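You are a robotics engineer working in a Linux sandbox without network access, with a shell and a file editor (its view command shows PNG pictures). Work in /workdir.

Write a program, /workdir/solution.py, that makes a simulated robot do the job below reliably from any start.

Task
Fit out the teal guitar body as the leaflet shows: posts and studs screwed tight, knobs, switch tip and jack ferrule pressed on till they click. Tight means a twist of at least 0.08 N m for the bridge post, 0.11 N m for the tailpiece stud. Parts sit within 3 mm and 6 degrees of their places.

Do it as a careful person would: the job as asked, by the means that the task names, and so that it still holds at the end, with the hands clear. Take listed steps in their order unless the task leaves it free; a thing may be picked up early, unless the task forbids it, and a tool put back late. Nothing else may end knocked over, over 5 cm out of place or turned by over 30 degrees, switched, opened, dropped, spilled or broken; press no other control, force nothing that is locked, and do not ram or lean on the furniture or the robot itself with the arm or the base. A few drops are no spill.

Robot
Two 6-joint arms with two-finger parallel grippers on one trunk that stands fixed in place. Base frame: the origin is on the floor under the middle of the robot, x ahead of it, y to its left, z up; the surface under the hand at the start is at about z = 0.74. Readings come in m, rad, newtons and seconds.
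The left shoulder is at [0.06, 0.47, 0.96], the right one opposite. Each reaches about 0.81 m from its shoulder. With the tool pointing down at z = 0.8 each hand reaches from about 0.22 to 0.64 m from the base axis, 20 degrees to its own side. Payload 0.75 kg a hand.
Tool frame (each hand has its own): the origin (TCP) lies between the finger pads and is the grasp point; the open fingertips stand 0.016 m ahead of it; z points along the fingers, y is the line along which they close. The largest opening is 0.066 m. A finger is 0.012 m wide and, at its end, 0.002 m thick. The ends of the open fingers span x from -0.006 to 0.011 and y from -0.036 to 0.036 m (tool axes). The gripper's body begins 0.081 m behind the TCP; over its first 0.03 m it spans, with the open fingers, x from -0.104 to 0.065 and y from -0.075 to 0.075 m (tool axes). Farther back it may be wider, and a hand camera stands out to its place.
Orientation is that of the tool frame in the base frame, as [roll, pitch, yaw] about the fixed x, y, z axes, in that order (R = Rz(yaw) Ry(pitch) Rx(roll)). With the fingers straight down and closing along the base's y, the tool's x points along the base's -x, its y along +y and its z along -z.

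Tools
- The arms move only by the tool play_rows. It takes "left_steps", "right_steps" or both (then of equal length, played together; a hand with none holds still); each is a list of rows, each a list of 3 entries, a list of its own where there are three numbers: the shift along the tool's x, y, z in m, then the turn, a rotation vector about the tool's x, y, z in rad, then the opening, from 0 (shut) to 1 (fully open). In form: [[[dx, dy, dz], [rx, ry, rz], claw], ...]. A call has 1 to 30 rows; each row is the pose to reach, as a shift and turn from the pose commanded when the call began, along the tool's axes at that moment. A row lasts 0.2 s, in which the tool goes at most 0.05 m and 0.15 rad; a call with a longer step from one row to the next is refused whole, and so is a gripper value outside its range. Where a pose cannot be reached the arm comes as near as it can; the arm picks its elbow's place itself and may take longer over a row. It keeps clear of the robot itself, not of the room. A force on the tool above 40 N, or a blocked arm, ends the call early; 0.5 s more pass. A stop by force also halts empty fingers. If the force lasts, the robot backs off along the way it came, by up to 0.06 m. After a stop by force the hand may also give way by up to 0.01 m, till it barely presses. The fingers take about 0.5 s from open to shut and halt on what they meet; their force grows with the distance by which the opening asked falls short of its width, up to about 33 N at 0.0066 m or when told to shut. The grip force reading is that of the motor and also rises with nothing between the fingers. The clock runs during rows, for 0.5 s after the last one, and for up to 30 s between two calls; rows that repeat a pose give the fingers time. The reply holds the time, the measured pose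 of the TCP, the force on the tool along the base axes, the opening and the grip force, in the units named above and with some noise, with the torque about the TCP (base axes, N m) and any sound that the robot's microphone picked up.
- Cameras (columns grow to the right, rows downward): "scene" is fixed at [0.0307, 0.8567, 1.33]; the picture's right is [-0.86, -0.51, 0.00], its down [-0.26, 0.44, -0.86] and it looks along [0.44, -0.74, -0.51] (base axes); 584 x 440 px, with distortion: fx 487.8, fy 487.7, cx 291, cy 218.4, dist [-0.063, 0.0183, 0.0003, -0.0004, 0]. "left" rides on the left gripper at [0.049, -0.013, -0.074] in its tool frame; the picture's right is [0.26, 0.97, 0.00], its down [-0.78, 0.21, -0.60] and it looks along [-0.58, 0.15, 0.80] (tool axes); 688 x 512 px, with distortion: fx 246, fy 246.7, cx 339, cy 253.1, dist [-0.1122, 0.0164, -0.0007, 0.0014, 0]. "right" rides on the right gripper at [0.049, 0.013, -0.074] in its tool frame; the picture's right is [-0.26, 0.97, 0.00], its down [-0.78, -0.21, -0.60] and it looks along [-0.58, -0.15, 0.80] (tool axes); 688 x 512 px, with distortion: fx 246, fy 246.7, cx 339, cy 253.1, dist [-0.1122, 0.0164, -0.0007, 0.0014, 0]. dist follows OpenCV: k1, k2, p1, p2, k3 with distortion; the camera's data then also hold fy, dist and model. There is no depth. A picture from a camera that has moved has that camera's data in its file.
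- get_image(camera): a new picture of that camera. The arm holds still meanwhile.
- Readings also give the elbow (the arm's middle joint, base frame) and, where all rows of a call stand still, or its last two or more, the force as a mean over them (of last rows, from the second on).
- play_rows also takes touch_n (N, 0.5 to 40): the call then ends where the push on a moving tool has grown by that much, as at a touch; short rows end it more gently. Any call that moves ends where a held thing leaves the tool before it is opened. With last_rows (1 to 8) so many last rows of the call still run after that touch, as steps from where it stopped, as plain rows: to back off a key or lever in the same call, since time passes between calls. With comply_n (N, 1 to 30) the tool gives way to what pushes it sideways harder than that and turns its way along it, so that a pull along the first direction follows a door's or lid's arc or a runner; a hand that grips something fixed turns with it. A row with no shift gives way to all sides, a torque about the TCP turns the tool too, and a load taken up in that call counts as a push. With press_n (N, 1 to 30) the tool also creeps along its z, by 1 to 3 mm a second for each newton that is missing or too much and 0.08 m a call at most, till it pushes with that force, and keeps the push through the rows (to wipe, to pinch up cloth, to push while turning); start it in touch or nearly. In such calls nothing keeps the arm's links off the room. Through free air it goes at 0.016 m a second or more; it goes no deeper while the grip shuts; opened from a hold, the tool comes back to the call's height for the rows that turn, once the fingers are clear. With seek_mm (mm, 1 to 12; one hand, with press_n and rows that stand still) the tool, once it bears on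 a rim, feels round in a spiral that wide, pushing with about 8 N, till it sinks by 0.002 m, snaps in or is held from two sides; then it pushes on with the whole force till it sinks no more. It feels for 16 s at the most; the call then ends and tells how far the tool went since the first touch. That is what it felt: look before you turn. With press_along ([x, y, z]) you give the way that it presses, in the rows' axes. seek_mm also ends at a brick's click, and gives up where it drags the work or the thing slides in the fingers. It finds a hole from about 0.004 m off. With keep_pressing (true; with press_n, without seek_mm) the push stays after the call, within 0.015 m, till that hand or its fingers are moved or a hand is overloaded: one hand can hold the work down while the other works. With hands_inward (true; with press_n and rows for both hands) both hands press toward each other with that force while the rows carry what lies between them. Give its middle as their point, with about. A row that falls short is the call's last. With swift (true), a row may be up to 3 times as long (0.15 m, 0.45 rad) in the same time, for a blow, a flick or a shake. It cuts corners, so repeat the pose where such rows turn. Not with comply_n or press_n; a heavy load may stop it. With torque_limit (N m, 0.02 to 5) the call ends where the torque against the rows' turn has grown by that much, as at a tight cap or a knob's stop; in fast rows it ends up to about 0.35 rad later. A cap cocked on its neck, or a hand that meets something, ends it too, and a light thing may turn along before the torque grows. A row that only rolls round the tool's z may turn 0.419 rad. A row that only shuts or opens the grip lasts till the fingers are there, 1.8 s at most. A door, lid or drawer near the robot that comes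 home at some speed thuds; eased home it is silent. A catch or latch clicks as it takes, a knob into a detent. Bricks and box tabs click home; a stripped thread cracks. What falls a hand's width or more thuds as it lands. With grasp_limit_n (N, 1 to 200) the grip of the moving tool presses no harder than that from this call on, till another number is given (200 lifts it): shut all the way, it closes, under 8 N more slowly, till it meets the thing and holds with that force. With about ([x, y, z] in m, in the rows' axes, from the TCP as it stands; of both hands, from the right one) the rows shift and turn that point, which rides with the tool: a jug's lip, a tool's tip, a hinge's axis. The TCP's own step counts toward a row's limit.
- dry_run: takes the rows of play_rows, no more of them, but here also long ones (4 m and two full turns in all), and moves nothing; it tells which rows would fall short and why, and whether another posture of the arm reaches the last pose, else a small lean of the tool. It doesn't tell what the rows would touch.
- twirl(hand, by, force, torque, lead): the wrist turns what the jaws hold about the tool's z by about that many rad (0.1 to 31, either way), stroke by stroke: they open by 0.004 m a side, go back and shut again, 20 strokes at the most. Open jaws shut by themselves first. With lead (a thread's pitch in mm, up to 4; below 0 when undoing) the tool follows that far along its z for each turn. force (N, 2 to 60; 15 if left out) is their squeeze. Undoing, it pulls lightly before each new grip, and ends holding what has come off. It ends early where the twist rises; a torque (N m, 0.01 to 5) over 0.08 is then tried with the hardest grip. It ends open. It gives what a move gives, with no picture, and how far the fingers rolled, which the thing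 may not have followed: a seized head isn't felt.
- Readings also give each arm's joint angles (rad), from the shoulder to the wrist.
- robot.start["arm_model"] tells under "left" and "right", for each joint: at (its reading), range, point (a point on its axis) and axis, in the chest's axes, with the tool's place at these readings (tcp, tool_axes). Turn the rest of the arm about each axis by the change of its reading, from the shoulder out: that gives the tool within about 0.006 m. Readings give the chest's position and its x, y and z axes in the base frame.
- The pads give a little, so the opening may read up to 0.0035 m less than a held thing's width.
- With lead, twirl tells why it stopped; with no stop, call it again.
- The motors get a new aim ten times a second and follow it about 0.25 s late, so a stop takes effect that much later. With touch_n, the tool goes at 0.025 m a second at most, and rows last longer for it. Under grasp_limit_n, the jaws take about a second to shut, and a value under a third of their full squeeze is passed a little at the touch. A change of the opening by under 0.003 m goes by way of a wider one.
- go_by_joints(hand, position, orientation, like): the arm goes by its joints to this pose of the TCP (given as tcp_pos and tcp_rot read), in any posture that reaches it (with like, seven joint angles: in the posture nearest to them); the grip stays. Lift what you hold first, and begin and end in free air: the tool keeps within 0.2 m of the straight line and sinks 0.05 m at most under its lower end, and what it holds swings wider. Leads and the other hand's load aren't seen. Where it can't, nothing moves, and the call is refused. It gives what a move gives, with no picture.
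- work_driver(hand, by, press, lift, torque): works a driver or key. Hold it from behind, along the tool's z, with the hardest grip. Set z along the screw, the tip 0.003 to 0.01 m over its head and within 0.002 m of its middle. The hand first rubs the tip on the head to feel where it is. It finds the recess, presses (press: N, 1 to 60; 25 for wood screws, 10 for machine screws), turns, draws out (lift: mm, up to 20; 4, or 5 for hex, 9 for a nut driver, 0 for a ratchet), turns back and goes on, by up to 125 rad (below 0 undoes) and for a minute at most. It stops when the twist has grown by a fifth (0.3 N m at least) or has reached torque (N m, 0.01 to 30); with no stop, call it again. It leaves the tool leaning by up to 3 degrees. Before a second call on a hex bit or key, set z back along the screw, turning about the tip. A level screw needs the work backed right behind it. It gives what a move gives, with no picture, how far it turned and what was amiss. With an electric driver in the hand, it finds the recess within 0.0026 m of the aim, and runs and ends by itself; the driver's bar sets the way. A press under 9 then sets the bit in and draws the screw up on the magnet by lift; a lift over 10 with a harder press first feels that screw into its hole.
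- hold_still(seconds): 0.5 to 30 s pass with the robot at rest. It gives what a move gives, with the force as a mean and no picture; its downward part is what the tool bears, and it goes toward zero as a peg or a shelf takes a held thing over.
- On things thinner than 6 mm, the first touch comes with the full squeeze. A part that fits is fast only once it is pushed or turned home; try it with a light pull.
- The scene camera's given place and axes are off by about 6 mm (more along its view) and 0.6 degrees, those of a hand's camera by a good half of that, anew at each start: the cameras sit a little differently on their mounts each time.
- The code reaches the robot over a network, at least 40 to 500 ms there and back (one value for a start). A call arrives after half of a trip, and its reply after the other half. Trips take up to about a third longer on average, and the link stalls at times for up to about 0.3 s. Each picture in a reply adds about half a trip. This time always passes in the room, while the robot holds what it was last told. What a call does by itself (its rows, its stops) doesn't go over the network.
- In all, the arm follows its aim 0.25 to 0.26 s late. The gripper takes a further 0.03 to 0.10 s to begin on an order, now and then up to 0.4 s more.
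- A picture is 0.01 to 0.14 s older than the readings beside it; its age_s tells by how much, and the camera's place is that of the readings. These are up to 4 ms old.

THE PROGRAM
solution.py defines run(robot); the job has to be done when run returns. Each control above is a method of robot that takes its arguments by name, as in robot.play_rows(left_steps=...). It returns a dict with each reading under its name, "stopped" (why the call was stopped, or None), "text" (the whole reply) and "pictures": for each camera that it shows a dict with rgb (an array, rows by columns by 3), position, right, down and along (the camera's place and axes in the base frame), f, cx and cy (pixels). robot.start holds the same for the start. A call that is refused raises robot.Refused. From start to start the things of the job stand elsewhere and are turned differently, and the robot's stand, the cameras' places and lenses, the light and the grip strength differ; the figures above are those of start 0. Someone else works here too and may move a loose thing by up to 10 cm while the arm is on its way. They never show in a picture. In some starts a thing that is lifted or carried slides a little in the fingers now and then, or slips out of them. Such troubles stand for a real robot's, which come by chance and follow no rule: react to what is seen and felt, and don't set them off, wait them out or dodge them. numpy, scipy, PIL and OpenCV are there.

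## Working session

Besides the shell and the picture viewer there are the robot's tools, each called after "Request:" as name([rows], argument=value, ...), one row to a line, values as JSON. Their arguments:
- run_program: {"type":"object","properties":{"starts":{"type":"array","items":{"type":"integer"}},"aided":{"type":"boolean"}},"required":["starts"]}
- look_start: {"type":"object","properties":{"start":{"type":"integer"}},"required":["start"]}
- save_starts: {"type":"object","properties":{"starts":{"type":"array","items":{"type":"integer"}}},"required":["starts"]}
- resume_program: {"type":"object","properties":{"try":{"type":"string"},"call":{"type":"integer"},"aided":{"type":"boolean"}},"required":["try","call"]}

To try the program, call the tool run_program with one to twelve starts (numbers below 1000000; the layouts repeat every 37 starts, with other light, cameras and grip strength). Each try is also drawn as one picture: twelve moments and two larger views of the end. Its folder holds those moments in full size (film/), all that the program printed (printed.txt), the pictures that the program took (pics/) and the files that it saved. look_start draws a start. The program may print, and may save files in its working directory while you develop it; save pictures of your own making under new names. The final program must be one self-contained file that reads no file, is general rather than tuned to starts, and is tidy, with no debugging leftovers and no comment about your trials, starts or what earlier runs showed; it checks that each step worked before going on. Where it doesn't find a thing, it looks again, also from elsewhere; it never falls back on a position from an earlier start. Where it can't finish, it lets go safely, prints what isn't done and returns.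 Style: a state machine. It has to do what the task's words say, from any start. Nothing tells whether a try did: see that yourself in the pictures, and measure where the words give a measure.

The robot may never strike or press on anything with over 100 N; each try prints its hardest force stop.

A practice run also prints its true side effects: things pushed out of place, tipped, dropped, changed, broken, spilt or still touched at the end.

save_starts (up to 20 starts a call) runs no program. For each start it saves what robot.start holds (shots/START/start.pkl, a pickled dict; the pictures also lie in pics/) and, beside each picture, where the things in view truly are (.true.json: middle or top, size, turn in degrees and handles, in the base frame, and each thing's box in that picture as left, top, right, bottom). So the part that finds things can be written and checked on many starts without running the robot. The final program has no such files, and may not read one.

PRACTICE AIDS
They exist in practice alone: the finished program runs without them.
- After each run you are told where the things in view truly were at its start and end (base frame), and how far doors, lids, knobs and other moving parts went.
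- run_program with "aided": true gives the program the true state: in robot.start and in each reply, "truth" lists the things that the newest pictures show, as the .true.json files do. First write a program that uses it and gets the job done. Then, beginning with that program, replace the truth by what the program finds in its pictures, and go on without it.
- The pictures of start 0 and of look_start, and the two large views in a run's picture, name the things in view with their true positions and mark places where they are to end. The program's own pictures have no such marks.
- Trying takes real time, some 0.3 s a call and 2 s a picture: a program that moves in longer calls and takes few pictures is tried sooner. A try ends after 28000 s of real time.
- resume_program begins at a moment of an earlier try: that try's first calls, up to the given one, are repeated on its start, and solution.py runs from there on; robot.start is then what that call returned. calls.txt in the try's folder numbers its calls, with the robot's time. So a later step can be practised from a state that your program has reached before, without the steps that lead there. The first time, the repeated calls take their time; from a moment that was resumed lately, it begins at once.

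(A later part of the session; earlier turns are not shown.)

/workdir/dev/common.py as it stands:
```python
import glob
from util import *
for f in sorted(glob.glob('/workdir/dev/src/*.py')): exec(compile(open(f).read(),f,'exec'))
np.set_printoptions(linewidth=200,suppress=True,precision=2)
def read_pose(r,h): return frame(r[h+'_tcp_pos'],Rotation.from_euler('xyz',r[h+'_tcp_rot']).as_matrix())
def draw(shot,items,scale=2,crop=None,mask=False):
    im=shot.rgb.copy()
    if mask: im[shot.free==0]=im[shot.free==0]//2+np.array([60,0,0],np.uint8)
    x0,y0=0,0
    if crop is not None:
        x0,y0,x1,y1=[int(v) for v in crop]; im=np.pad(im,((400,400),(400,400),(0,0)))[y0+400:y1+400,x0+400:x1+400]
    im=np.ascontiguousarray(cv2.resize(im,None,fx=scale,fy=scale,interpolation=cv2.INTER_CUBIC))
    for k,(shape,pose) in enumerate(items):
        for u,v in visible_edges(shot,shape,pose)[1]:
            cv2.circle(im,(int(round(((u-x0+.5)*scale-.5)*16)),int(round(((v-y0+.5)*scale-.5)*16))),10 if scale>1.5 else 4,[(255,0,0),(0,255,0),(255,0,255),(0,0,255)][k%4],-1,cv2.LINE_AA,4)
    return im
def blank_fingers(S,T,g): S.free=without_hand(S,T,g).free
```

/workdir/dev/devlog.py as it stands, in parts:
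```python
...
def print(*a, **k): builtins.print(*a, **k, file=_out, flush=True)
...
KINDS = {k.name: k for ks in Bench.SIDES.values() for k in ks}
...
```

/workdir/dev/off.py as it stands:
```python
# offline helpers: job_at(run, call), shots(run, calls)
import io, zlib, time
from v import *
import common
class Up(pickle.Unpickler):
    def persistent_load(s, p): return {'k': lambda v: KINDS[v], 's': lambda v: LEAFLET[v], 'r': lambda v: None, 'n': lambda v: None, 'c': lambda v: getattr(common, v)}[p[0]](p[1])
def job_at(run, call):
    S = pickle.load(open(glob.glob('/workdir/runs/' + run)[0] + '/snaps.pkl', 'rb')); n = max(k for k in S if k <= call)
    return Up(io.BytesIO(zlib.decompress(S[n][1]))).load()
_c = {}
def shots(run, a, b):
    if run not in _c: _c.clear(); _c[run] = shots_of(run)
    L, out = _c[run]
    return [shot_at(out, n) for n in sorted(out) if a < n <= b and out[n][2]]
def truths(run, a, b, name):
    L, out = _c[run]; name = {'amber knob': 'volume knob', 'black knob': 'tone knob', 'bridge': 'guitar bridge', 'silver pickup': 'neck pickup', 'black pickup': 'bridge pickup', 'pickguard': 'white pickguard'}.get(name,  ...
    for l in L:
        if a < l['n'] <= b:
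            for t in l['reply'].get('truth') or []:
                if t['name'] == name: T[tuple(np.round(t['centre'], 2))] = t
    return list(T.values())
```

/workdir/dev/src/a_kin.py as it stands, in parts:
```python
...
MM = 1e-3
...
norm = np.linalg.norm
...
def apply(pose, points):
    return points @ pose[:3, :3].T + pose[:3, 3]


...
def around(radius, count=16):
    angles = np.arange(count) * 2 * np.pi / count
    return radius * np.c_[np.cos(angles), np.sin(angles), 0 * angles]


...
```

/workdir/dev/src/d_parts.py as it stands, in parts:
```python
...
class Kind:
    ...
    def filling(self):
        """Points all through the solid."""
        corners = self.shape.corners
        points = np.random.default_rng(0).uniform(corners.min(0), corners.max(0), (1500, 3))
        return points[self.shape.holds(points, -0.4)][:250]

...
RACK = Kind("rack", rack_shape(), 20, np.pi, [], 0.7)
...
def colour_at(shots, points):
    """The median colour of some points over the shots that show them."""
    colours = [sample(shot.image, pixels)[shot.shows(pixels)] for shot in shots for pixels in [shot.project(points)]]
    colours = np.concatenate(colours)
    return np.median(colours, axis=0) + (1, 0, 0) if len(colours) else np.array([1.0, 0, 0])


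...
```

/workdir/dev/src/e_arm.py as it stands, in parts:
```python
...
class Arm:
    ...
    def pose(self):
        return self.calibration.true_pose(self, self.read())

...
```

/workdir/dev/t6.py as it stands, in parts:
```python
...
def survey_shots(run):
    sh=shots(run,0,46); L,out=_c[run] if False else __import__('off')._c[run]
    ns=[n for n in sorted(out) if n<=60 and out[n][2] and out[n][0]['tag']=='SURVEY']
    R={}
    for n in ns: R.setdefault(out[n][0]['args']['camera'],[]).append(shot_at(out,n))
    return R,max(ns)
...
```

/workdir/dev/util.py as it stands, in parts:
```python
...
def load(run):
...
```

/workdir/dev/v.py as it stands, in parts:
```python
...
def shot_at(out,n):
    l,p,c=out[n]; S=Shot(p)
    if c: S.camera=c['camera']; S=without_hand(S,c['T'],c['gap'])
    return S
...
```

```bash
cd /workdir/dev; cat v.py; cat t6.py; grep -n "weigh\|missing" /workdir/runs/022_start14/out.txt /workdir/runs/022_start13/out.txt | cut -c14-220; ls /workdir/runs/022_start14/pics | head -30
```

```text
# usage: v.py run call[,call..] [scale] [cols] [crop half-size around fit]  -> /tmp/a.png with overlays of notes
import sys
from common import *
KINDS = {k.name: k for ks in Bench.SIDES.values() for k in ks}
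def shots_of(run):
    L,P=load(run); G=[l for l in L if l['name']=='get_image']; out={}
    for l,p in zip(G,P):
        cam=[n for n in l['notes'] if 'camera' in n]
        out[l['n']]=(l,p,cam[0] if cam else None)
    return L,out
def shot_at(out,n):
    l,p,c=out[n]; S=Shot(p)
    if c: S.camera=c['camera']; S=without_hand(S,c['T'],c['gap'])
    return S
if __name__=='__main__':
    run=sys.argv[1]; L,out=shots_of(run); sc=float(sys.argv[3]) if len(sys.argv)>3 else 1; cols=int(sys.argv[4]) if len(sys.argv)>4 else 2; half=int(sys.argv[5]) if len(sys.argv)>5 else 0
    plain=len(sys.argv)>6
    ims=[];lab=[]
    for n in sys.argv[2].split(','):
        n=min(out,key=lambda k:abs(k-int(n))); S=shot_at(out,n); l,p,c=out[n]
        items=[(KINDS[x['kind']].shape,x['pose']) for x in l['notes'] if x.get('kind')]
        crop=None
        if half:
            u,v=S.project(apply(items[-1][1],items[-1][0].corners.mean(0))) if items else S.project(apply(c['T'],PAD_END)); crop=(u-half,v-half,u+half,v+half)
        ims.append(draw(S,[] if plain else items,sc,crop)); lab.append('%d %s'%(n,l['tag']))
    sheet(ims,cols=cols,labels=lab)
# survey regression: t6.py kindfilter runs...
from off import *
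import sys
def survey_shots(run):
    sh=shots(run,0,46); L,out=_c[run] if False else __import__('off')._c[run]
    ns=[n for n in sorted(out) if n<=60 and out[n][2] and out[n][0]['tag']=='SURVEY']
    R={}
    for n in ns: R.setdefault(out[n][0]['args']['camera'],[]).append(shot_at(out,n))
    return R,max(ns)
if __name__=='__main__':
  for run in sys.argv[2:]:
    R,n=survey_shots(run); job=job_at(run,n+1); b=job.bench; old=list(b.parts); b.parts=[]; b.fixtures=[]
    for arm in b.arms:
        if not any(sys.argv[1] in k.name for k in b.SIDES[arm.name]): continue
        S=R[arm.name]; S=S[2:]+S[:2]
        S=[s.without([apply(b.body,BODY.rim*MM)],1) for s in S]
        patch=Patch((0.22,min(0,0.66*arm.side)),(0.82,max(0.05,0.72*arm.side)))
        for kind in b.SIDES[arm.name]:
            if sys.argv[1] in kind.name:
                relief=b.relief(); U=b.unexplained(S,b.fixtures if kind.shelf==TABLE else []); T=truths(run,0,n,kind.name); o=[]
                for g in spot_upright(U,patch,kind,kind.shelf):
                    fit=fit_shape(U,kind.shape,g,looseness((3,3,1),(0.3,0.3,3)),(3,2,1.5)); d=b.doubt(U,kind,fit.pose,relief)
                    ok=any(norm(np.array(t['centre'][:2])-fit.pose[:2,3])<.02 for t in T)
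                    f2=fit_shape(S,kind.shape,g,looseness((3,3,1),(0.3,0.3,3)),(3,2,1.5)); d2=b.doubt(S,kind,f2.pose,relief)
                    if ok or max(fit.support/kind.support-d,f2.support/kind.support-d2)>.55: o.append('%s(%d,%d) %.2f/%.2f L%d'%('*' if ok else '',*(fit.pose[:2,3]/MM),fit.support/kind.support-d,f2.support/kind.support-d2,f2.length))
                print(run,kind.name,len(T),' | '.join(o))
                b.gather(S,patch,kind)
            else: b.parts+=[p for p in old if p.kind is kind]
            if kind is GUARD and not b.missing(GUARD): b.fixtures+=TRAY.solids(b.parts[-1].pose)
/022_start14/out.txt:6:   missing black knob
/022_start14/out.txt:804:   weigh#718 e11/0.77(414,7,793)t90 e6/0.66(339,164,788)t2 e5/0.47(416,4,797)t120 yaw 15 tilt 92 foot 782
/022_start14/out.txt:809:   weigh#731 e12/0.74(414,7,793)t89 e5/0.46(413,8,798)t91 yaw 15 tilt 92 foot 782
/022_start14/out.txt:845:   weigh#774 e11/0.78(407,3,792)t88 e6/0.58(398,17,793)t90 e4/0.46(428,-3,789)t81 yaw 35 tilt 91 foot 782
/022_start14/out.txt:850:   weigh#787 e11/0.71(407,3,793)t89 e6/0.49(398,17,793)t89 e5/0.45(406,4,796)t89 yaw 35 tilt 91 foot 782
/022_start14/out.txt:875:   weigh#820 e11/0.74(492,387,749)t88 e5/0.45(490,395,755)t148 e5/0.48(492,395,740)t0 yaw 0 tilt 90 foot 738
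/022_start14/out.txt:877:   weigh#833 e12/0.75(492,387,749)t87 e5/0.46(492,389,749)t92 e5/0.46(492,389,745)t28 yaw 0 tilt 90 foot 738
/022_start14/out.txt:1010:   weigh#946 e26/0.73(368,-75,792)t24 e21/0.79(369,-74,790)t156 e12/0.48(361,-67,793)t16 yaw 42 tilt 30 foot 784
/022_start14/out.txt:1015:   weigh#959 e24/0.70(368,-74,792)t23 e17/0.71(369,-74,790)t157 e12/0.55(368,-74,791)t102 yaw 42 tilt 30 foot 784
/022_start14/out.txt:1062:   weigh#1005 e21/0.71(440,-332,752)t1 e17/0.82(439,-333,750)t179 e13/0.54(429,-333,753)t3 yaw 96 tilt 0 foot 740
/022_start14/out.txt:1066:   weigh#1018 e18/0.63(439,-332,753)t1 e20/0.85(439,-332,751)t179 yaw 96 tilt 0 foot 740
/022_start14/out.txt:1446:   weigh#1292  
/022_start14/out.txt:1448:   weigh#1309  
/022_start14/out.txt:1450:   weigh#1326 e4/0.46(643,183,750)t33 
/022_start14/out.txt:1452:   weigh#1339 e19/0.91(648,184,748)t0 
/022_start13/out.txt:8:   missing jack ferrule
/022_start13/out.txt:9:   missing switch tip
/022_start13/out.txt:16:   missing tailpiece stud
/022_start13/out.txt:375:   weigh#329  
/022_start13/out.txt:381:   weigh#346  
/022_start13/out.txt:383:   weigh#363  
/022_start13/out.txt:387:   weigh#380  
/022_start13/out.txt:392:   weigh#397 e8/0.73(274,-318,755)t3 e4/0.49(274,-318,758)t159 yaw -139 tilt 0 foot 740
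/022_start13/out.txt:395:   weigh#410 e10/0.73(273,-317,756)t1 yaw -139 tilt 0 foot 740
/022_start13/out.txt:602:   weigh#579 e22/0.75(322,-352,746)t4 e14/0.69(322,-352,743)t175 e7/0.41(321,-352,758)t19 yaw -49 tilt 0 foot 740
/022_start13/out.txt:605:   weigh#592 e27/0.74(322,-352,746)t0 e16/0.65(322,-352,743)t179 e10/0.50(323,-353,745)t112 yaw -49 tilt 0 foot 740
/022_start13/out.txt:673:   weigh#653 e20/0.71(694,-416,754)t3 e14/0.58(703,-411,754)t3 e12/0.53(685,-421,754)t3 yaw 117 tilt 0 foot 740
/022_start13/out.txt:675:   weigh#666 e18/0.60(694,-415,753)t2 e17/0.75(694,-416,751)t178 e11/0.48(703,-410,754)t2 yaw 117 tilt 0 foot 740
/022_start13/out.txt:825:   weigh#782  
/022_start13/out.txt:827:   weigh#799  
/022_start13/out.txt:831:   weigh#816  
/022_start13/out.txt:833:   weigh#833  
/022_start13/out.txt:835:   weigh#850  
/022_start13/out.txt:837:   weigh#867 e11/0.67(667,336,751)t1 e5/0.44(668,336,755)t144 
/022_start13/out.txt:839:   weigh#880 e12/0.72(667,336,751)t1 
/022_start13/out.txt:940:   weigh#967 e5/0.69(392,455,747)t176 e3/0.60(392,455,747)t1 e3/0.55(392,457,747)t30 
/022_start13/out.txt:942:   weigh#980 e7/0.70(392,455,749)t1 e4/0.53(391,457,749)t29 e5/0.56(392,455,748)t177 
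000_left.json
000_left.png
000_right.json
000_right.png
000_scene.json
000_scene.png
003_left.json
003_left.png
006_left.json
006_left.png
010_left.json
010_left.png
014_left.json
014_left.png
017_left.json
017_left.png
021_left.json
021_left.png
024_left.json
024_left.png
028_left.json
028_left.png
032_right.json
032_right.png
034_right.json
034_right.png
038_right.json
038_right.png
042_right.json
042_right.png
```

```bash
cd /workdir/dev; cat src/b_vis.py
```

```text
# ---------------------------------------------------------------- pictures and edges

# A picture's channels are brightness, red against green, and yellow against blue. An edge may name
# the change of colour that is met on crossing it to its left (into a counter-clockwise loop).
CHANNELS = np.array([[1 / 3, 1 / 3, 1 / 3], [1, -1, 0], [0.5, 0.5, -1]], np.float32)
ANY, DARKER, BRIGHTER = np.zeros(3), np.array([-1.0, 0, 0]), np.array([1.0, 0, 0])
TEALER = np.array([-0.3, -0.8, -0.52])


class Shot:
    """A picture with its lens, the place of its camera and the pixels that the fingers leave free."""

    def __init__(self, picture):
        self.rgb = np.ascontiguousarray(picture["rgb"], np.uint8)
        self.image = self.rgb.astype(np.float32) @ CHANNELS.T
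        self.focal = np.array([picture["f"], picture.get("fy", picture["f"])], float)
        self.centre = np.array([picture["cx"], picture["cy"]], float)
        self.lens = np.array(picture.get("dist", np.zeros(5)), float)
        self.free = np.pad(np.ones(np.subtract(self.rgb.shape[:2], 6), np.uint8), 3)
        self.camera = np.eye(4)

    def without(self, clouds, border=3):
        """A copy in which the pixels behind some convex clouds of points count as hidden."""
        shot = copy(self)
        shot.free = self.free.copy()
        for points in clouds:
            hull = cv2.convexHull(np.clip(self.project(points), -3000, 3000).round().astype(np.int32))
            cv2.fillConvexPoly(shot.free, hull, 0)
            cv2.polylines(shot.free, [hull], True, 0, 2 * border)
        return shot

    def pixels(self, local):
        """Projects points that are given in the camera's frame."""
        depth = np.maximum(local[..., 2], MM)
        x, y = local[..., 0] / depth, local[..., 1] / depth
        r = np.minimum(x * x + y * y, 6)
        k1, k2, p1, p2, k3 = self.lens
        gain = 1 + r * (k1 + r * (k2 + r * k3))
        u, v = np.clip(x, -3, 3), np.clip(y, -3, 3)
        return np.stack([x * gain + 2 * p1 * u * v + p2 * (r + 2 * u * u),
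                         y * gain + p1 * (r + 2 * v * v) + 2 * p2 * u * v], -1) * self.focal + self.centre

    def project(self, points):
        return self.pixels((points - self.camera[:3, 3]) @ self.camera[:3, :3])

    def rays(self, pixels):
        matrix = np.array([[self.focal[0], 0, self.centre[0]], [0, self.focal[1], self.centre[1]], [0, 0, 1]])
        flat = cv2.undistortPointsIter(np.array(pixels, float).reshape(-1, 1, 2), matrix, self.lens,
                                       None, None, (3, 30, 1e-6)).reshape(-1, 2)
        return np.c_[flat, np.ones(len(flat))] @ self.camera[:3, :3].T

    def on_level(self, pixels, height):
        rays = self.rays(pixels)
        return self.camera[:3, 3] + rays * ((height - self.camera[2, 3]) / np.minimum(rays[:, 2:], -1e-3))

    def shows(self, pixels):
        return sample(self.free, pixels, cv2.INTER_NEAREST) > 0

    def contour(self, points, tangents):
        """Pixels of edge points, their unit normals, and the length in pixels that each stands for."""
        pixels = self.project(points)
        along = (self.project(points + 0.1 * tangents) - pixels) * 10
        length = norm(along, axis=-1) + 1e-9
        return pixels, np.stack([along[..., 1], -along[..., 0]], -1) / length[..., None], length

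    def find_edges(self, pixels, normals, changes, reach):
        """For each pixel the offset along its normal to the likeliest edge, and that edge's strength."""
        offsets = np.arange(-reach - 2, reach + 2.01, 0.5)
        across = pixels[:, None] + normals[:, None] * offsets[:, None]
        along = np.c_[-normals[:, 1], normals[:, 0]][:, None]
        profile = sum(sample(self.image, across + k * along, cv2.INTER_CUBIC) for k in (-1, 0, 1)) / 3
        slope = 2 * gaussian_filter1d(profile, 1.2, axis=1, order=1)
        signed = np.maximum((slope * changes[:, None]).sum(2), 0)
        strength = np.where(changes.any(1)[:, None], signed, norm(slope, axis=2))
        before, here, after = strength[:, :-2], strength[:, 1:-1], strength[:, 2:]
        offsets = offsets[1:-1]
        nearness = np.exp(-0.8 * (offsets / reach) ** 2) * (abs(offsets) <= reach)
        score = np.sqrt(here) * (here >= before) * (here > after) * nearness
        best = np.arange(len(pixels)), score.argmax(1)
        a, b, c = before[best], here[best], after[best]
        fraction = np.clip(0.5 * (a - c) / (a - 2 * b + c - 1e-6), -0.5, 0.5)
        return offsets[best[1]] + 0.5 * fraction, b * (score[best] > 0)


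def sample(image, pixels, method=cv2.INTER_LINEAR):
    """The image's values at an array of pixel positions."""
    flat = np.clip(pixels.reshape(-1, 2), -9, 2000).astype(np.float32)
    padded = np.pad(flat, ((0, 256 - len(flat) % 256), (0, 0))).reshape(-1, 256, 2)
    values = cv2.remap(image, padded, None, method, borderMode=cv2.BORDER_REPLICATE)
    return values.reshape(-1, *image.shape[2:])[:len(flat)].reshape(*pixels.shape[:-1], *image.shape[2:])


class Shape:
    """A rigid thing as edges and upright solids.

    A row of the edge table holds a point, its tangent (as long as the spacing), a colour change and a weight.
    """

    RAY_STEPS = np.array([0.8, 1.6, 2.6, 4, 5.5, 7, 9, 11, 13.5, 16, 19, 23, 28, 34, 42]) * MM

    def __init__(self, spacing=1.5):
        self.spacing, self.lowest = spacing, -np.inf
        self.table = np.zeros((0, 10))
        self.cones, self.boxes = [], []
        self.corners = np.zeros((0, 3))

    @staticmethod
    def rows(points, tangents, weight, change=ANY):
        count = len(points)
        return np.c_[points * MM, np.broadcast_to(tangents * MM, (count, 3)),
                     np.tile(change, (count, 1)), np.full(count, float(weight))][:count * (weight > 0)]

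    def line_rows(self, start, end, weight, change=ANY):
        start, end = np.array(start, float), np.array(end, float)
        count = max(2, round(norm(end - start) / self.spacing))
        shares = (np.arange(count)[:, None] + 0.8) / (count + 0.6)
        return self.rows(start + shares * (end - start), (end - start) / count, weight, change)

    def line(self, start, end, weight=1.0, change=ANY):
        self.table = np.r_[self.table, self.line_rows(start, end, weight, change)]
        return self

    def loop(self, corners, z, weight=1.0, change=ANY):
        for start, end in zip(corners, np.roll(corners, -1, 0)):
            self.line((*start, z), (*end, z), weight, change)
        return self

    def circle(self, radius, z, at=(0, 0), weight=1.0, change=ANY):
        count = max(12, round(2 * np.pi * radius / min(self.spacing, 2)))
        angles = np.arange(count) * 2 * np.pi / count
        ring = radius * np.c_[np.cos(angles), np.sin(angles), 0 * angles]
        tangents = np.cross(UP, ring) * 2 * np.pi / count
        self.table = np.r_[self.table, self.rows(ring + (*at, z), tangents, weight, change)]
        self.corners = np.r_[self.corners, (ring + (*at, z)) * MM]
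        return self

    def cone(self, radii, heights, at=(0, 0), weights=(1, 1, 1)):
        """The weights are those of the lower rim, the sides and the upper rim."""
        radii = np.broadcast_to(radii, 2)
        self.cones.append((*at, *radii, *heights, weights[1]))
        return self.circle(radii[0], heights[0], at, weights[0]).circle(radii[1], heights[1], at, weights[2])

    def box(self, size, heights, at=(0, 0), weights=(1, 1, 1)):
        corners = rectangle(size, at)
        self.boxes.append((*at, size[0] / 2, size[1] / 2, *heights))
        for corner in corners:
            self.line((*corner, heights[0]), (*corner, heights[1]), weights[1])
            self.corners = np.r_[self.corners, np.array([(*corner, z) for z in heights]) * MM]
        return self.loop(corners, heights[0], weights[0]).loop(corners, heights[1], weights[2])

    def above(self, z):
        """A copy without the edges below a height."""
        shape = copy(self)
        shape.lowest = z * MM
        return shape

    def evened(self):
        """A copy in which the lower edges count as much as the upper ones, for a part that lies anyhow."""
        shape = copy(self)
        shape.table = np.c_[self.table[:, :9], np.where(self.table[:, 9] > 0.15, np.ceil(self.table[:, 9]), 0.2)]
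        shape.cones = [(*cone[:6], np.ceil(cone[6])) for cone in self.cones]
        return shape

    def solids(self, pose):
        """The corners of each convex piece."""
        ring = np.array([(np.cos(angle), np.sin(angle), 0) for angle in np.arange(12) * np.pi / 6])
        for cx, cy, r0, r1, z0, z1, _ in self.cones:
            yield apply(pose, np.r_[r0 * ring + (cx, cy, z0), r1 * ring + (cx, cy, z1)] * MM)
        for cx, cy, hx, hy, z0, z1 in self.boxes:
            yield apply(pose, np.array(list(product((cx - hx, cx + hx), (cy - hy, cy + hy), (z0, z1)))) * MM)

    def holds(self, points, margin=-0.15):
        """Whether points lie in the solid, grown by a margin in mm."""
        x, y, z = np.moveaxis(points / MM, -1, 0)
        inside = np.zeros(x.shape, bool)
        for cx, cy, r0, r1, z0, z1, _ in self.cones:
            radius = r0 + (r1 - r0) * (z - z0) / (z1 - z0) + margin
            inside |= (z > z0 - margin) & (z < z1 + margin) & (np.hypot(x - cx, y - cy) < radius)
        for cx, cy, hx, hy, z0, z1 in self.boxes:
            inside |= ((z > z0 - margin) & (z < z1 + margin)
                       & (abs(x - cx) < hx + margin) & (abs(y - cy) < hy + margin))
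        return inside

    def hides(self, points, eye, margin=-0.15):
        towards = (eye - points) / norm(eye - points, axis=1, keepdims=True)
        return self.holds(points[:, None] + towards[:, None] * self.RAY_STEPS[:, None], margin).any(1)

    def outlines(self, eye):
        """The sides of the cones as they appear from the eye."""
        rows = []
        for cx, cy, r0, r1, z0, z1, weight in self.cones:
            ex, ey, ez = eye / MM - (cx, cy, z0)
            cosine = (r0 + (r1 - r0) * ez / (z1 - z0)) / (np.hypot(ex, ey) + 1e-6)
            for side in (-1, 1) if abs(cosine) < 1 and weight else ():
                angle = np.arctan2(ey, ex) + side * np.arccos(cosine)
                c, s = np.cos(angle), np.sin(angle)
                rows.append(self.line_rows((cx + r0 * c, cy + r0 * s, z0), (cx + r1 * c, cy + r1 * s, z1), weight))
        return rows

    def edges(self, eye):
        table = np.concatenate([self.table] + self.outlines(eye))
        return table[~self.hides(table[:, :3], eye) & (table[:, 2] > self.lowest)]


def rectangle(size, at=(0, 0)):
    return np.array([[1, 1], [-1, 1], [-1, -1], [1, -1]]) * np.divide(size, 2) + at


@dataclass
class Fit:
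    pose: np.ndarray
    support: float = 0.0        # the share of the model's visible edges that the picture confirms
    length: float = 0.0         # the length of those visible edges in pixels
    information: np.ndarray = field(default_factory=lambda: np.zeros((6, 6)))

    @property
    def evidence(self):
        """How far the support stands out from chance."""
        return (self.support - 0.25) * np.sqrt(self.length)


def visible_edges(shot, shape, pose):
    """Points, pixels, normals, colour changes and weights of the edges that the shot should show."""
    table = shape.edges(apply(inverse(pose), shot.camera[:3, 3]))
    points = apply(pose, table[:, :3])
    pixels, normals, length = shot.contour(points, table[:, 3:6] @ pose[:3, :3].T)
    keep = shot.shows(pixels)
    cells = np.unique(pixels // 3 @ (1, 4096), return_inverse=True)[1]
    crowding = np.maximum(1, np.bincount(cells, np.minimum(length, 2))[cells] / 4.5)
    weights = table[:, 9] * np.minimum(length, 6) / crowding / 4
    return points[keep], pixels[keep], normals[keep], table[keep, 6:9], weights[keep]


def fit_shape(shots, shape, pose, prior, reaches=(5, 3, 2, 1.5), pivot=None):
    """Moves the shape onto the edges in the shots. The prior is the information about its first pose."""
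    pivot = pose[:3, 3] if pivot is None else pivot
    twist, result = np.zeros(6), Fit(pose)
    for reach in reaches:
        now, rows = twisted(pose, twist, pivot), []
        for shot in shots:
            points, pixels, normals, changes, weights = visible_edges(shot, shape, now)
            if weights.sum() > 0.5:
                offsets, strength = shot.find_edges(pixels, normals, changes, reach)
                moved = shot.project(points[:, None] + np.eye(3) * 1e-5) - pixels[:, None]
                slope = (moved * normals[:, None]).sum(2) / 1e-5
                rows.append(np.c_[slope, np.cross(points - pivot - twist[:3], slope), offsets, weights, strength])
        if not rows:
            return Fit(pose)
        rows = np.concatenate(rows)
        slopes, offsets, weights = rows[:, :6], rows[:, 6], rows[:, 7]
        clear = rows[:, 8] ** 3 / (rows[:, 8] ** 3 + 5 ** 3)
        step, spread = np.zeros(6), 0.3 * reach
        for width in (4 * spread, 2 * spread, spread, spread):
            trust = weights * clear / (1 + ((offsets - slopes @ step) / width) ** 2) ** 1.5
            information = (slopes.T * trust) @ slopes / spread ** 2
            step = np.linalg.solve(information + prior, (slopes.T * trust) @ offsets / spread ** 2 - prior @ twist)
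        twist = twist + step
        confirmed = clear * np.exp(-((offsets - slopes @ step) / 0.9) ** 2)
        result = Fit(twisted(pose, twist, pivot), confirmed @ weights / weights.sum(), 4 * weights.sum(), information)
    return result


def search_shape(shots, shape, pose, prior, enough, tries=12, pivot=None):
    """Fits from the given pose and, until the support is enough, from others that the prior allows."""
    best, dice = Fit(pose), np.random.default_rng(0)
    scatter = dice.multivariate_normal(np.zeros(6), np.linalg.inv(prior), tries)
    for twist in np.r_[np.zeros((1, 6)), scatter]:
        fit = fit_shape(shots, shape, twisted(pose, twist, pivot), prior, (6, 4, 2.5, 1.5, 1.5), pivot)
        if fit.support > best.support + 0.02:
            best = fit
        if best.support > enough:
            break
    return best


def looseness(shifts_mm, turns_deg, axes=np.eye(3)):
    """The information matrix of a pose that is uncertain by so much along and about the axes."""
    both = np.kron(np.eye(2), axes)
    spread = np.r_[np.broadcast_to(shifts_mm, 3) * MM, np.radians(np.broadcast_to(turns_deg, 3))]
    return both @ np.diag(1 / np.maximum(spread, 1e-6) ** 2) @ both.T


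# ---------------------------------------------------------------- the fingers

FINGERTIP, FINGER_OFFSET, FULL_GAP = 16 * MM, 3.6 * MM, 66 * MM
# Convex pieces of the finger on the +y side, in mm from its pad's tip line.
FINGER_PIECES = [np.array(piece, float) for piece in (
    [(4.9, -0.2, 16), (-4.9, -0.2, 16), (4.9, 1.9, 16), (-4.9, 1.9, 16), (-29.5, 6.7, -52), (-28, 7, -57),
     (18.5, 4.3, -38), (15.6, 26, -38), (-20, 26, -52)],
    [(x, y, z) for y in (4.5, 25.5) for x, z in ((18.5, -37.5), (22.8, -41), (24.3, -46), (23, -52), (18, -57))],
    [(x, y, z) for x in (-17, 18.5) for y in (6.5, 26) for z in (-55, -72)])]


def finger_shape(gap):
    shape, pad = Shape(spacing=2.5), np.array([FINGER_OFFSET, gap / 2, 0]) / MM
    for start, end in (((4.87, -0.17, 16), (-4.87, -0.17, 16)), ((-4.87, -0.17, 16), (-23.2, 4.96, -34.4)),
                       ((11.6, 17.1, -18.2), (4.87, 1.9, 16))):
        shape.line(pad + start, pad + end, change=DARKER)
        shape.line((pad + end) * (1, -1, 1), (pad + start) * (1, -1, 1), change=DARKER)
    return shape


def without_hand(shot, tool, gap):
    shares = np.linspace(0, 1, 9)[:, None, None, None]
    pieces = [apply(tool, (piece * MM + (FINGER_OFFSET, gap / 2, 0)) * (1, side, 1))
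              for side in (1, -1) for piece in FINGER_PIECES]
    shot = shot.without([(shares * piece[:, None] + (1 - shares) * piece).reshape(-1, 3) for piece in pieces], 2)
    shot.free[int(0.88 * len(shot.free)):] = 0
    return shot
```

```bash
cd /workdir/dev; python3 v.py 022_start14 14,17,21,1330,1334,1339 0.7 3; cp /tmp/a.png /tmp/b.png; python3 v.py 022_start13 14,17,21,24,38,42 0.7 3;  python3 t6.py 'black knob' 022_start14; python3 t6.py ferrule 022_start13;  python3 t6.py tip 022_start13;  python3 t6.py stud 022_start13
```

```text
022_start14 black knob 2 *(287,276) 0.80/0.80 L265
022_start13 jack ferrule 0 (664,322) 0.56/0.56 L300
022_start13 switch tip 0 (387,447) 0.56/0.56 L88
022_start13 tailpiece stud 2 *(273,-320) 0.57/0.57 L189 | *(294,-265) 0.66/0.66 L198 | *(269,-335) 0.18/0.18 L179
```

View /tmp/b.png

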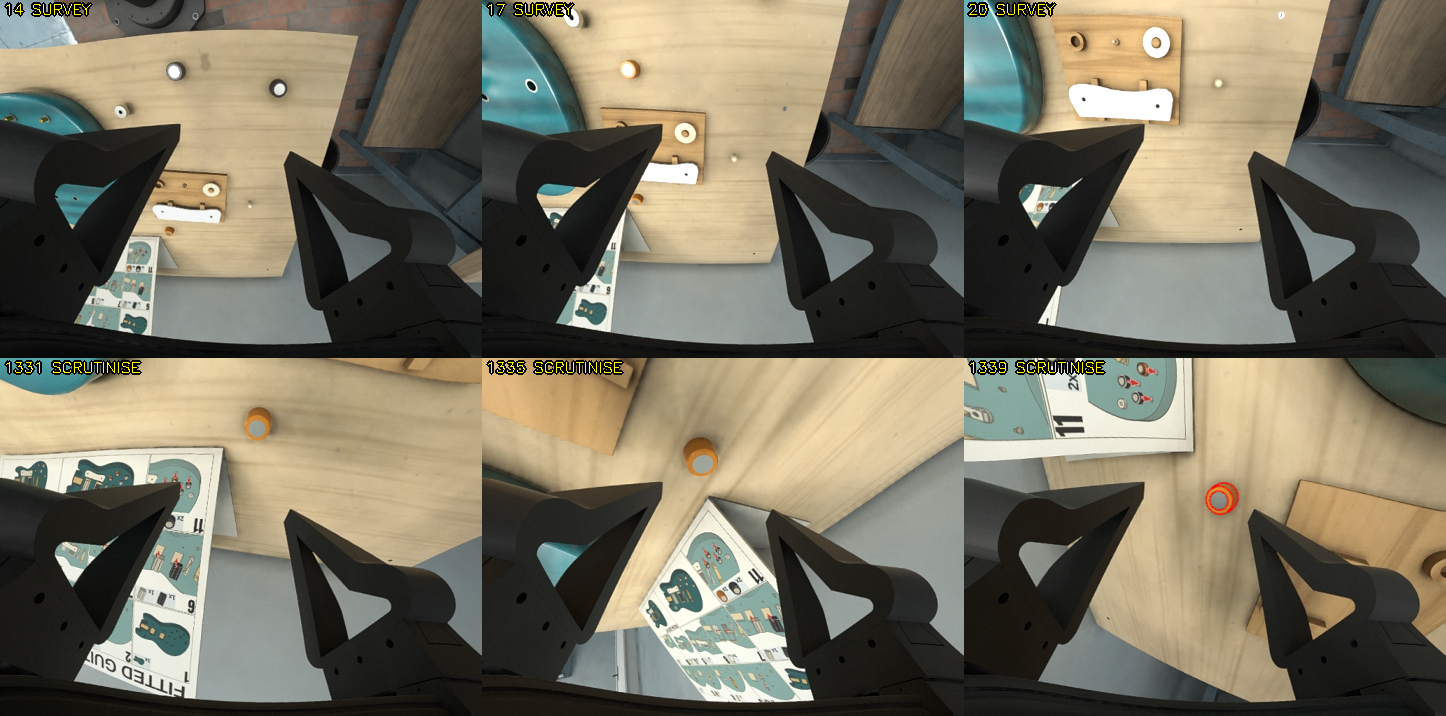

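View /tmp/a.png

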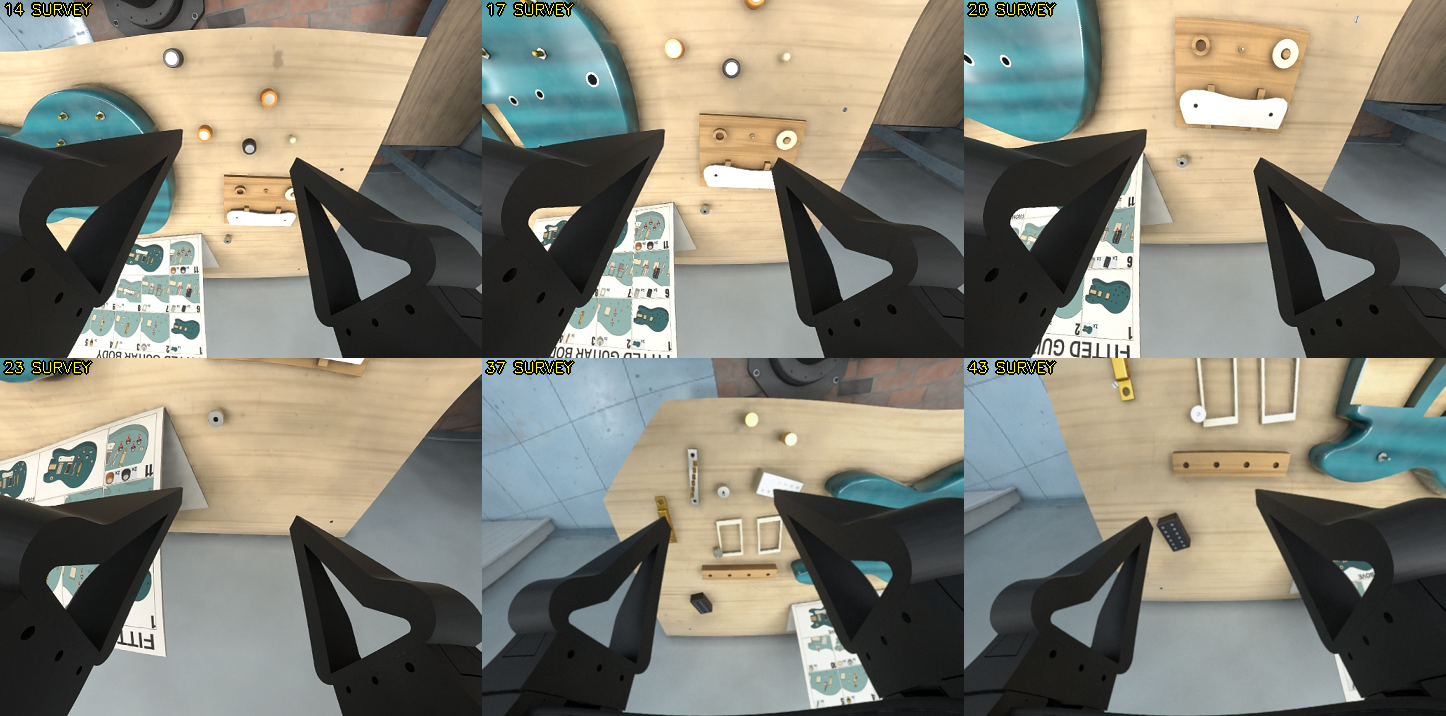

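```bash
cd /workdir/dev; cat common.py | head -40; cat > t9.py <<'EOF'
# colour statistics of parts: survey and close shots
from t6 import *
rows=[]
for pat in sys.argv[1:]:
  for d in sorted(glob.glob('/workdir/runs/'+pat)):
    run=d[14:]
    try: R,n=survey_shots(run); b=job_at(run,n+1).bench
    except Exception as e: print(run,e); continue
    L,out=__import__('off')._c[run]
    def row(tag,S,kind,pose):
        outer=kind.filling[norm(kind.filling[:,:2],axis=1)>(0 if kind.period else .7*kind.radius)]
        c=colour_at(S,apply(pose,outer)); be=colour_at(S,pose[:3,3]+around(kind.radius+15*MM))
        rows.append((kind.name,tag,run,*pose[:2,3],c,be))
    for p in b.parts:
        if p.kind is RACK: continue
        row('survey',R['left' if p.kind in b.SIDES['left'] else 'right'],p.kind,p.pose)
    for k,(l,p,c) in out.items():
        for x in l['notes']:
            if x.get('kind') and x['support']>.6 and l['tag'] in('APPROACH','SCRUTINISE'): row(l['tag'][:3]+('f' if x['pose'][2,3]>.78 else 't'),[shot_at(out,k)],KINDS[x['kind']],x['pose'])
pickle.dump(rows,open('/tmp/col.pkl','wb'))
EOF
python3 t9.py '022*' '021*' '020*'; cat > t10.py <<'EOF'
import pickle,numpy as np
rows=pickle.load(open('/tmp/col.pkl','rb'))
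for k in sorted({r[0] for r in rows}):
  for tags in (('survey',),('APPt','SCRt'),('APPf','SCRf')):
    R=[r for r in rows if r[0]==k and r[1] in tags]
    if not R: continue
    f=lambda v:' '.join('%5.2f'%x for x in np.sort(v)[[0,min(1,len(v)-1),len(v)//2,max(-2,-len(v)),-1]])
    print('%-15s %-6s %3d L %s | Y %s | R %s | Ybes %s'%(k,tags[0],len(R),f([r[5][0]/r[6][0] for r in R]),f([r[5][2]/r[5][0] for r in R]),f([r[5][1]/r[5][0] for r in R]),f([r[6][2]/r[6][0] for r in R])[:5]+f([r[6][2]/r[6][0] for r in R])[-6:]))
EOF
python3 t10.py
```

```text
import glob
from util import *
for f in sorted(glob.glob('/workdir/dev/src/*.py')): exec(compile(open(f).read(),f,'exec'))
np.set_printoptions(linewidth=200,suppress=True,precision=2)
def read_pose(r,h): return frame(r[h+'_tcp_pos'],Rotation.from_euler('xyz',r[h+'_tcp_rot']).as_matrix())
def draw(shot,items,scale=2,crop=None,mask=False):
    im=shot.rgb.copy()
    if mask: im[shot.free==0]=im[shot.free==0]//2+np.array([60,0,0],np.uint8)
    x0,y0=0,0
    if crop is not None:
        x0,y0,x1,y1=[int(v) for v in crop]; im=np.pad(im,((400,400),(400,400),(0,0)))[y0+400:y1+400,x0+400:x1+400]
    im=np.ascontiguousarray(cv2.resize(im,None,fx=scale,fy=scale,interpolation=cv2.INTER_CUBIC))
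    for k,(shape,pose) in enumerate(items):
        for u,v in visible_edges(shot,shape,pose)[1]:
            cv2.circle(im,(int(round(((u-x0+.5)*scale-.5)*16)),int(round(((v-y0+.5)*scale-.5)*16))),10 if scale>1.5 else 4,[(255,0,0),(0,255,0),(255,0,255),(0,0,255)][k%4],-1,cv2.LINE_AA,4)
    return im
def blank_fingers(S,T,g): S.free=without_hand(S,T,g).free
amber knob      survey  36 L  0.46  0.56  0.87  0.99  1.00 | Y  0.07  0.20  0.41  0.68  0.69 | R  0.01  0.09  0.26  0.42  0.42 | Ybes  0.20  0.30
amber knob      APPt    28 L  0.63  0.63  0.69  0.93  0.99 | Y  0.35  0.57  0.76  0.90  0.91 | R  0.23  0.38  0.50  0.59  0.63 | Ybes  0.20  0.33
amber knob      APPf     2 L  1.28  1.58  1.58  1.28  1.58 | Y  0.45  0.65  0.65  0.45  0.65 | R  0.28  0.40  0.40  0.28  0.40 | Ybes -0.33 -0.11
black knob      survey  35 L  0.25  0.29  0.52  1.03  1.05 | Y  0.03  0.05  0.15  0.27  0.28 | R  0.02  0.02  0.06  0.16  0.16 | Ybes  0.19  0.29
black knob      APPt    32 L  0.28  0.28  0.34  0.80  0.82 | Y -0.10 -0.08  0.04  0.67  0.79 | R -0.09 -0.08 -0.01  0.43  0.48 | Ybes  0.20  0.31
black pickup    survey  18 L  0.31  0.32  0.50  0.62  0.62 | Y -0.07 -0.05 -0.01  0.04  0.05 | R -0.06 -0.05  0.00  0.02  0.03 | Ybes  0.17  0.30
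black pickup    APPt    19 L  0.26  0.26  0.40  0.50  0.52 | Y -0.11 -0.08 -0.03  0.03  0.03 | R -0.12 -0.08 -0.01  0.01  0.02 | Ybes  0.21  0.31
black pickup    APPf     5 L  0.33  0.38  0.39  0.46  0.59 | Y -0.10 -0.06 -0.04 -0.02  0.01 | R -0.10 -0.05 -0.03  0.00  0.01 | Ybes -0.15 -0.06
bridge          survey  18 L  0.63  0.72  0.87  1.11  1.19 | Y  0.03  0.04  0.08  0.17  0.27 | R  0.00  0.01  0.03  0.07  0.11 | Ybes  0.16  0.29
bridge          APPt    16 L  0.64  0.67  0.95  1.57  1.64 | Y  0.00  0.01  0.05  0.09  0.12 | R -0.04 -0.03  0.01  0.04  0.04 | Ybes  0.19  0.32
bridge          APPf    20 L  0.63  0.76  1.06  1.34  1.48 | Y -0.01  0.00  0.06  0.09  0.11 | R -0.04 -0.02  0.00  0.04  0.04 | Ybes -0.23  0.29
bridge post     survey  33 L  0.72  0.75  1.00  1.33  1.42 | Y  0.01  0.01  0.06  0.12  0.13 | R -0.02 -0.02  0.02  0.06  0.06 | Ybes  0.16  0.30
bridge post     APPt    61 L  0.51  0.52  0.95  2.45  2.47 | Y -0.04 -0.02  0.03  0.21  0.24 | R -0.13 -0.09 -0.01  0.05  0.08 | Ybes -0.35  0.32
bridge post     APPf    28 L  0.93  0.95  1.69  1.96  2.29 | Y -0.04 -0.03  0.05  0.07  0.07 | R -0.12 -0.07  0.00  0.03  0.03 | Ybes -0.41 -0.25
jack ferrule    survey  16 L  0.88  0.88  1.01  1.24  1.24 | Y  0.02  0.05  0.10  0.22  0.24 | R  0.00  0.00  0.03  0.13  0.14 | Ybes  0.17  0.29
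jack ferrule    APPt    17 L  0.61  0.65  0.80  1.13  1.75 | Y -0.00  0.01  0.05  0.11  0.15 | R -0.08 -0.05 -0.01  0.03  0.06 | Ybes  0.21  0.34
pickguard       survey  18 L  1.16  1.19  1.36  1.44  1.48 | Y -0.00 -0.00  0.00  0.02  0.02 | R -0.02  0.00  0.00  0.01  0.01 | Ybes  0.19  0.32
pickguard       APPt    15 L  1.15  1.16  1.24  1.41  1.52 | Y -0.00 -0.00  0.02  0.05  0.06 | R -0.05 -0.02  0.00  0.02  0.03 | Ybes  0.23  0.32
pickup ring     survey  36 L  0.99  0.99  1.18  1.32  1.33 | Y  0.03  0.04  0.14  0.19  0.22 | R -0.00  0.00  0.04  0.06  0.07 | Ybes  0.18  0.30
pickup ring     APPt    36 L  0.81  0.86  1.13  1.43  2.22 | Y  0.09  0.10  0.15  0.22  0.22 | R -0.03 -0.01  0.04  0.07  0.08 | Ybes  0.18  0.31
pickup ring     APPf     7 L  1.34  1.41  1.74  1.96  1.97 | Y  0.15  0.17  0.18  0.21  0.21 | R  0.02  0.03  0.06  0.06  0.06 | Ybes -0.21  0.08
silver pickup   survey  18 L  0.86  0.86  1.21  1.39  1.42 | Y -0.01 -0.00  0.02  0.06  0.07 | R -0.03 -0.01  0.00  0.03  0.03 | Ybes  0.19  0.29
silver pickup   APPt    14 L  0.78  0.80  1.19  1.50  1.59 | Y -0.01 -0.01  0.01  0.06  0.07 | R -0.06 -0.03 -0.00  0.02  0.02 | Ybes  0.19  0.31
silver pickup   APPf     2 L  1.34  1.49  1.49  1.34  1.49 | Y  0.01  0.03  0.03  0.01  0.03 | R  0.00  0.01  0.01  0.00  0.01 | Ybes -0.04 -0.00
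switch tip      survey  15 L  0.79  0.80  0.90  1.01  1.03 | Y  0.20  0.20  0.25  0.28  0.28 | R  0.06  0.06  0.08  0.15  0.15 | Ybes  0.20  0.29
switch tip      APPt    20 L  0.68  0.72  1.05  1.11  1.23 | Y  0.01  0.13  0.23  0.31  0.38 | R -0.03  0.00  0.07  0.14  0.22 | Ybes  0.17  0.36
switch tip      APPf    13 L  1.13  1.38  1.85  2.10  2.23 | Y  0.13  0.14  0.17  0.22  0.22 | R -0.05 -0.03  0.03  0.05  0.05 | Ybes -0.38  0.11
switch washer   survey  18 L  0.95  0.95  1.44  1.48  1.50 | Y  0.01  0.04  0.14  0.33  0.34 | R  0.00  0.00  0.04  0.20  0.20 | Ybes  0.29  0.46
switch washer   APPt    14 L  1.39  1.43  1.46  1.53  1.59 | Y  0.12  0.12  0.20  0.21  0.22 | R -0.00  0.02  0.04  0.08  0.08 | Ybes  0.38  0.49
switch washer   APPf    15 L  1.76  1.97  2.25  2.38  2.63 | Y  0.13  0.14  0.16  0.20  0.21 | R -0.02 -0.01  0.05  0.05  0.06 | Ybes -0.33 -0.22
tailpiece       survey  18 L  0.48  0.48  0.67  0.99  1.01 | Y  0.38  0.38  0.77  0.86  0.87 | R  0.13  0.13  0.24  0.31  0.32 | Ybes  0.16  0.30
tailpiece       APPt    19 L  0.46  0.48  0.53  0.83  0.98 | Y  0.62  0.67  0.83  0.88  0.89 | R  0.15  0.22  0.27  0.30  0.32 | Ybes  0.18  0.30
tailpiece       APPf    16 L  0.49  0.50  0.75  0.91  0.94 | Y  0.69  0.76  0.82  0.86  0.86 | R  0.18  0.21  0.25  0.30  0.31 | Ybes -0.25  0.26
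tailpiece stud  survey  31 L  0.54  0.55  0.70  0.93  0.97 | Y  0.32  0.37  0.77  0.86  0.89 | R  0.13  0.14  0.32  0.39  0.40 | Ybes  0.19  0.31
tailpiece stud  APPt    74 L  0.44  0.47  0.64  0.94  1.01 | Y  0.53  0.59  0.81  0.90  0.91 | R  0.17  0.17  0.29  0.40  0.43 | Ybes  0.20  0.34
tailpiece stud  APPf    31 L  0.60  0.71  0.99  1.22  1.25 | Y  0.76  0.77  0.85  0.88  0.90 | R  0.02  0.20  0.26  0.33  0.34 | Ybes -0.39 -0.02
```

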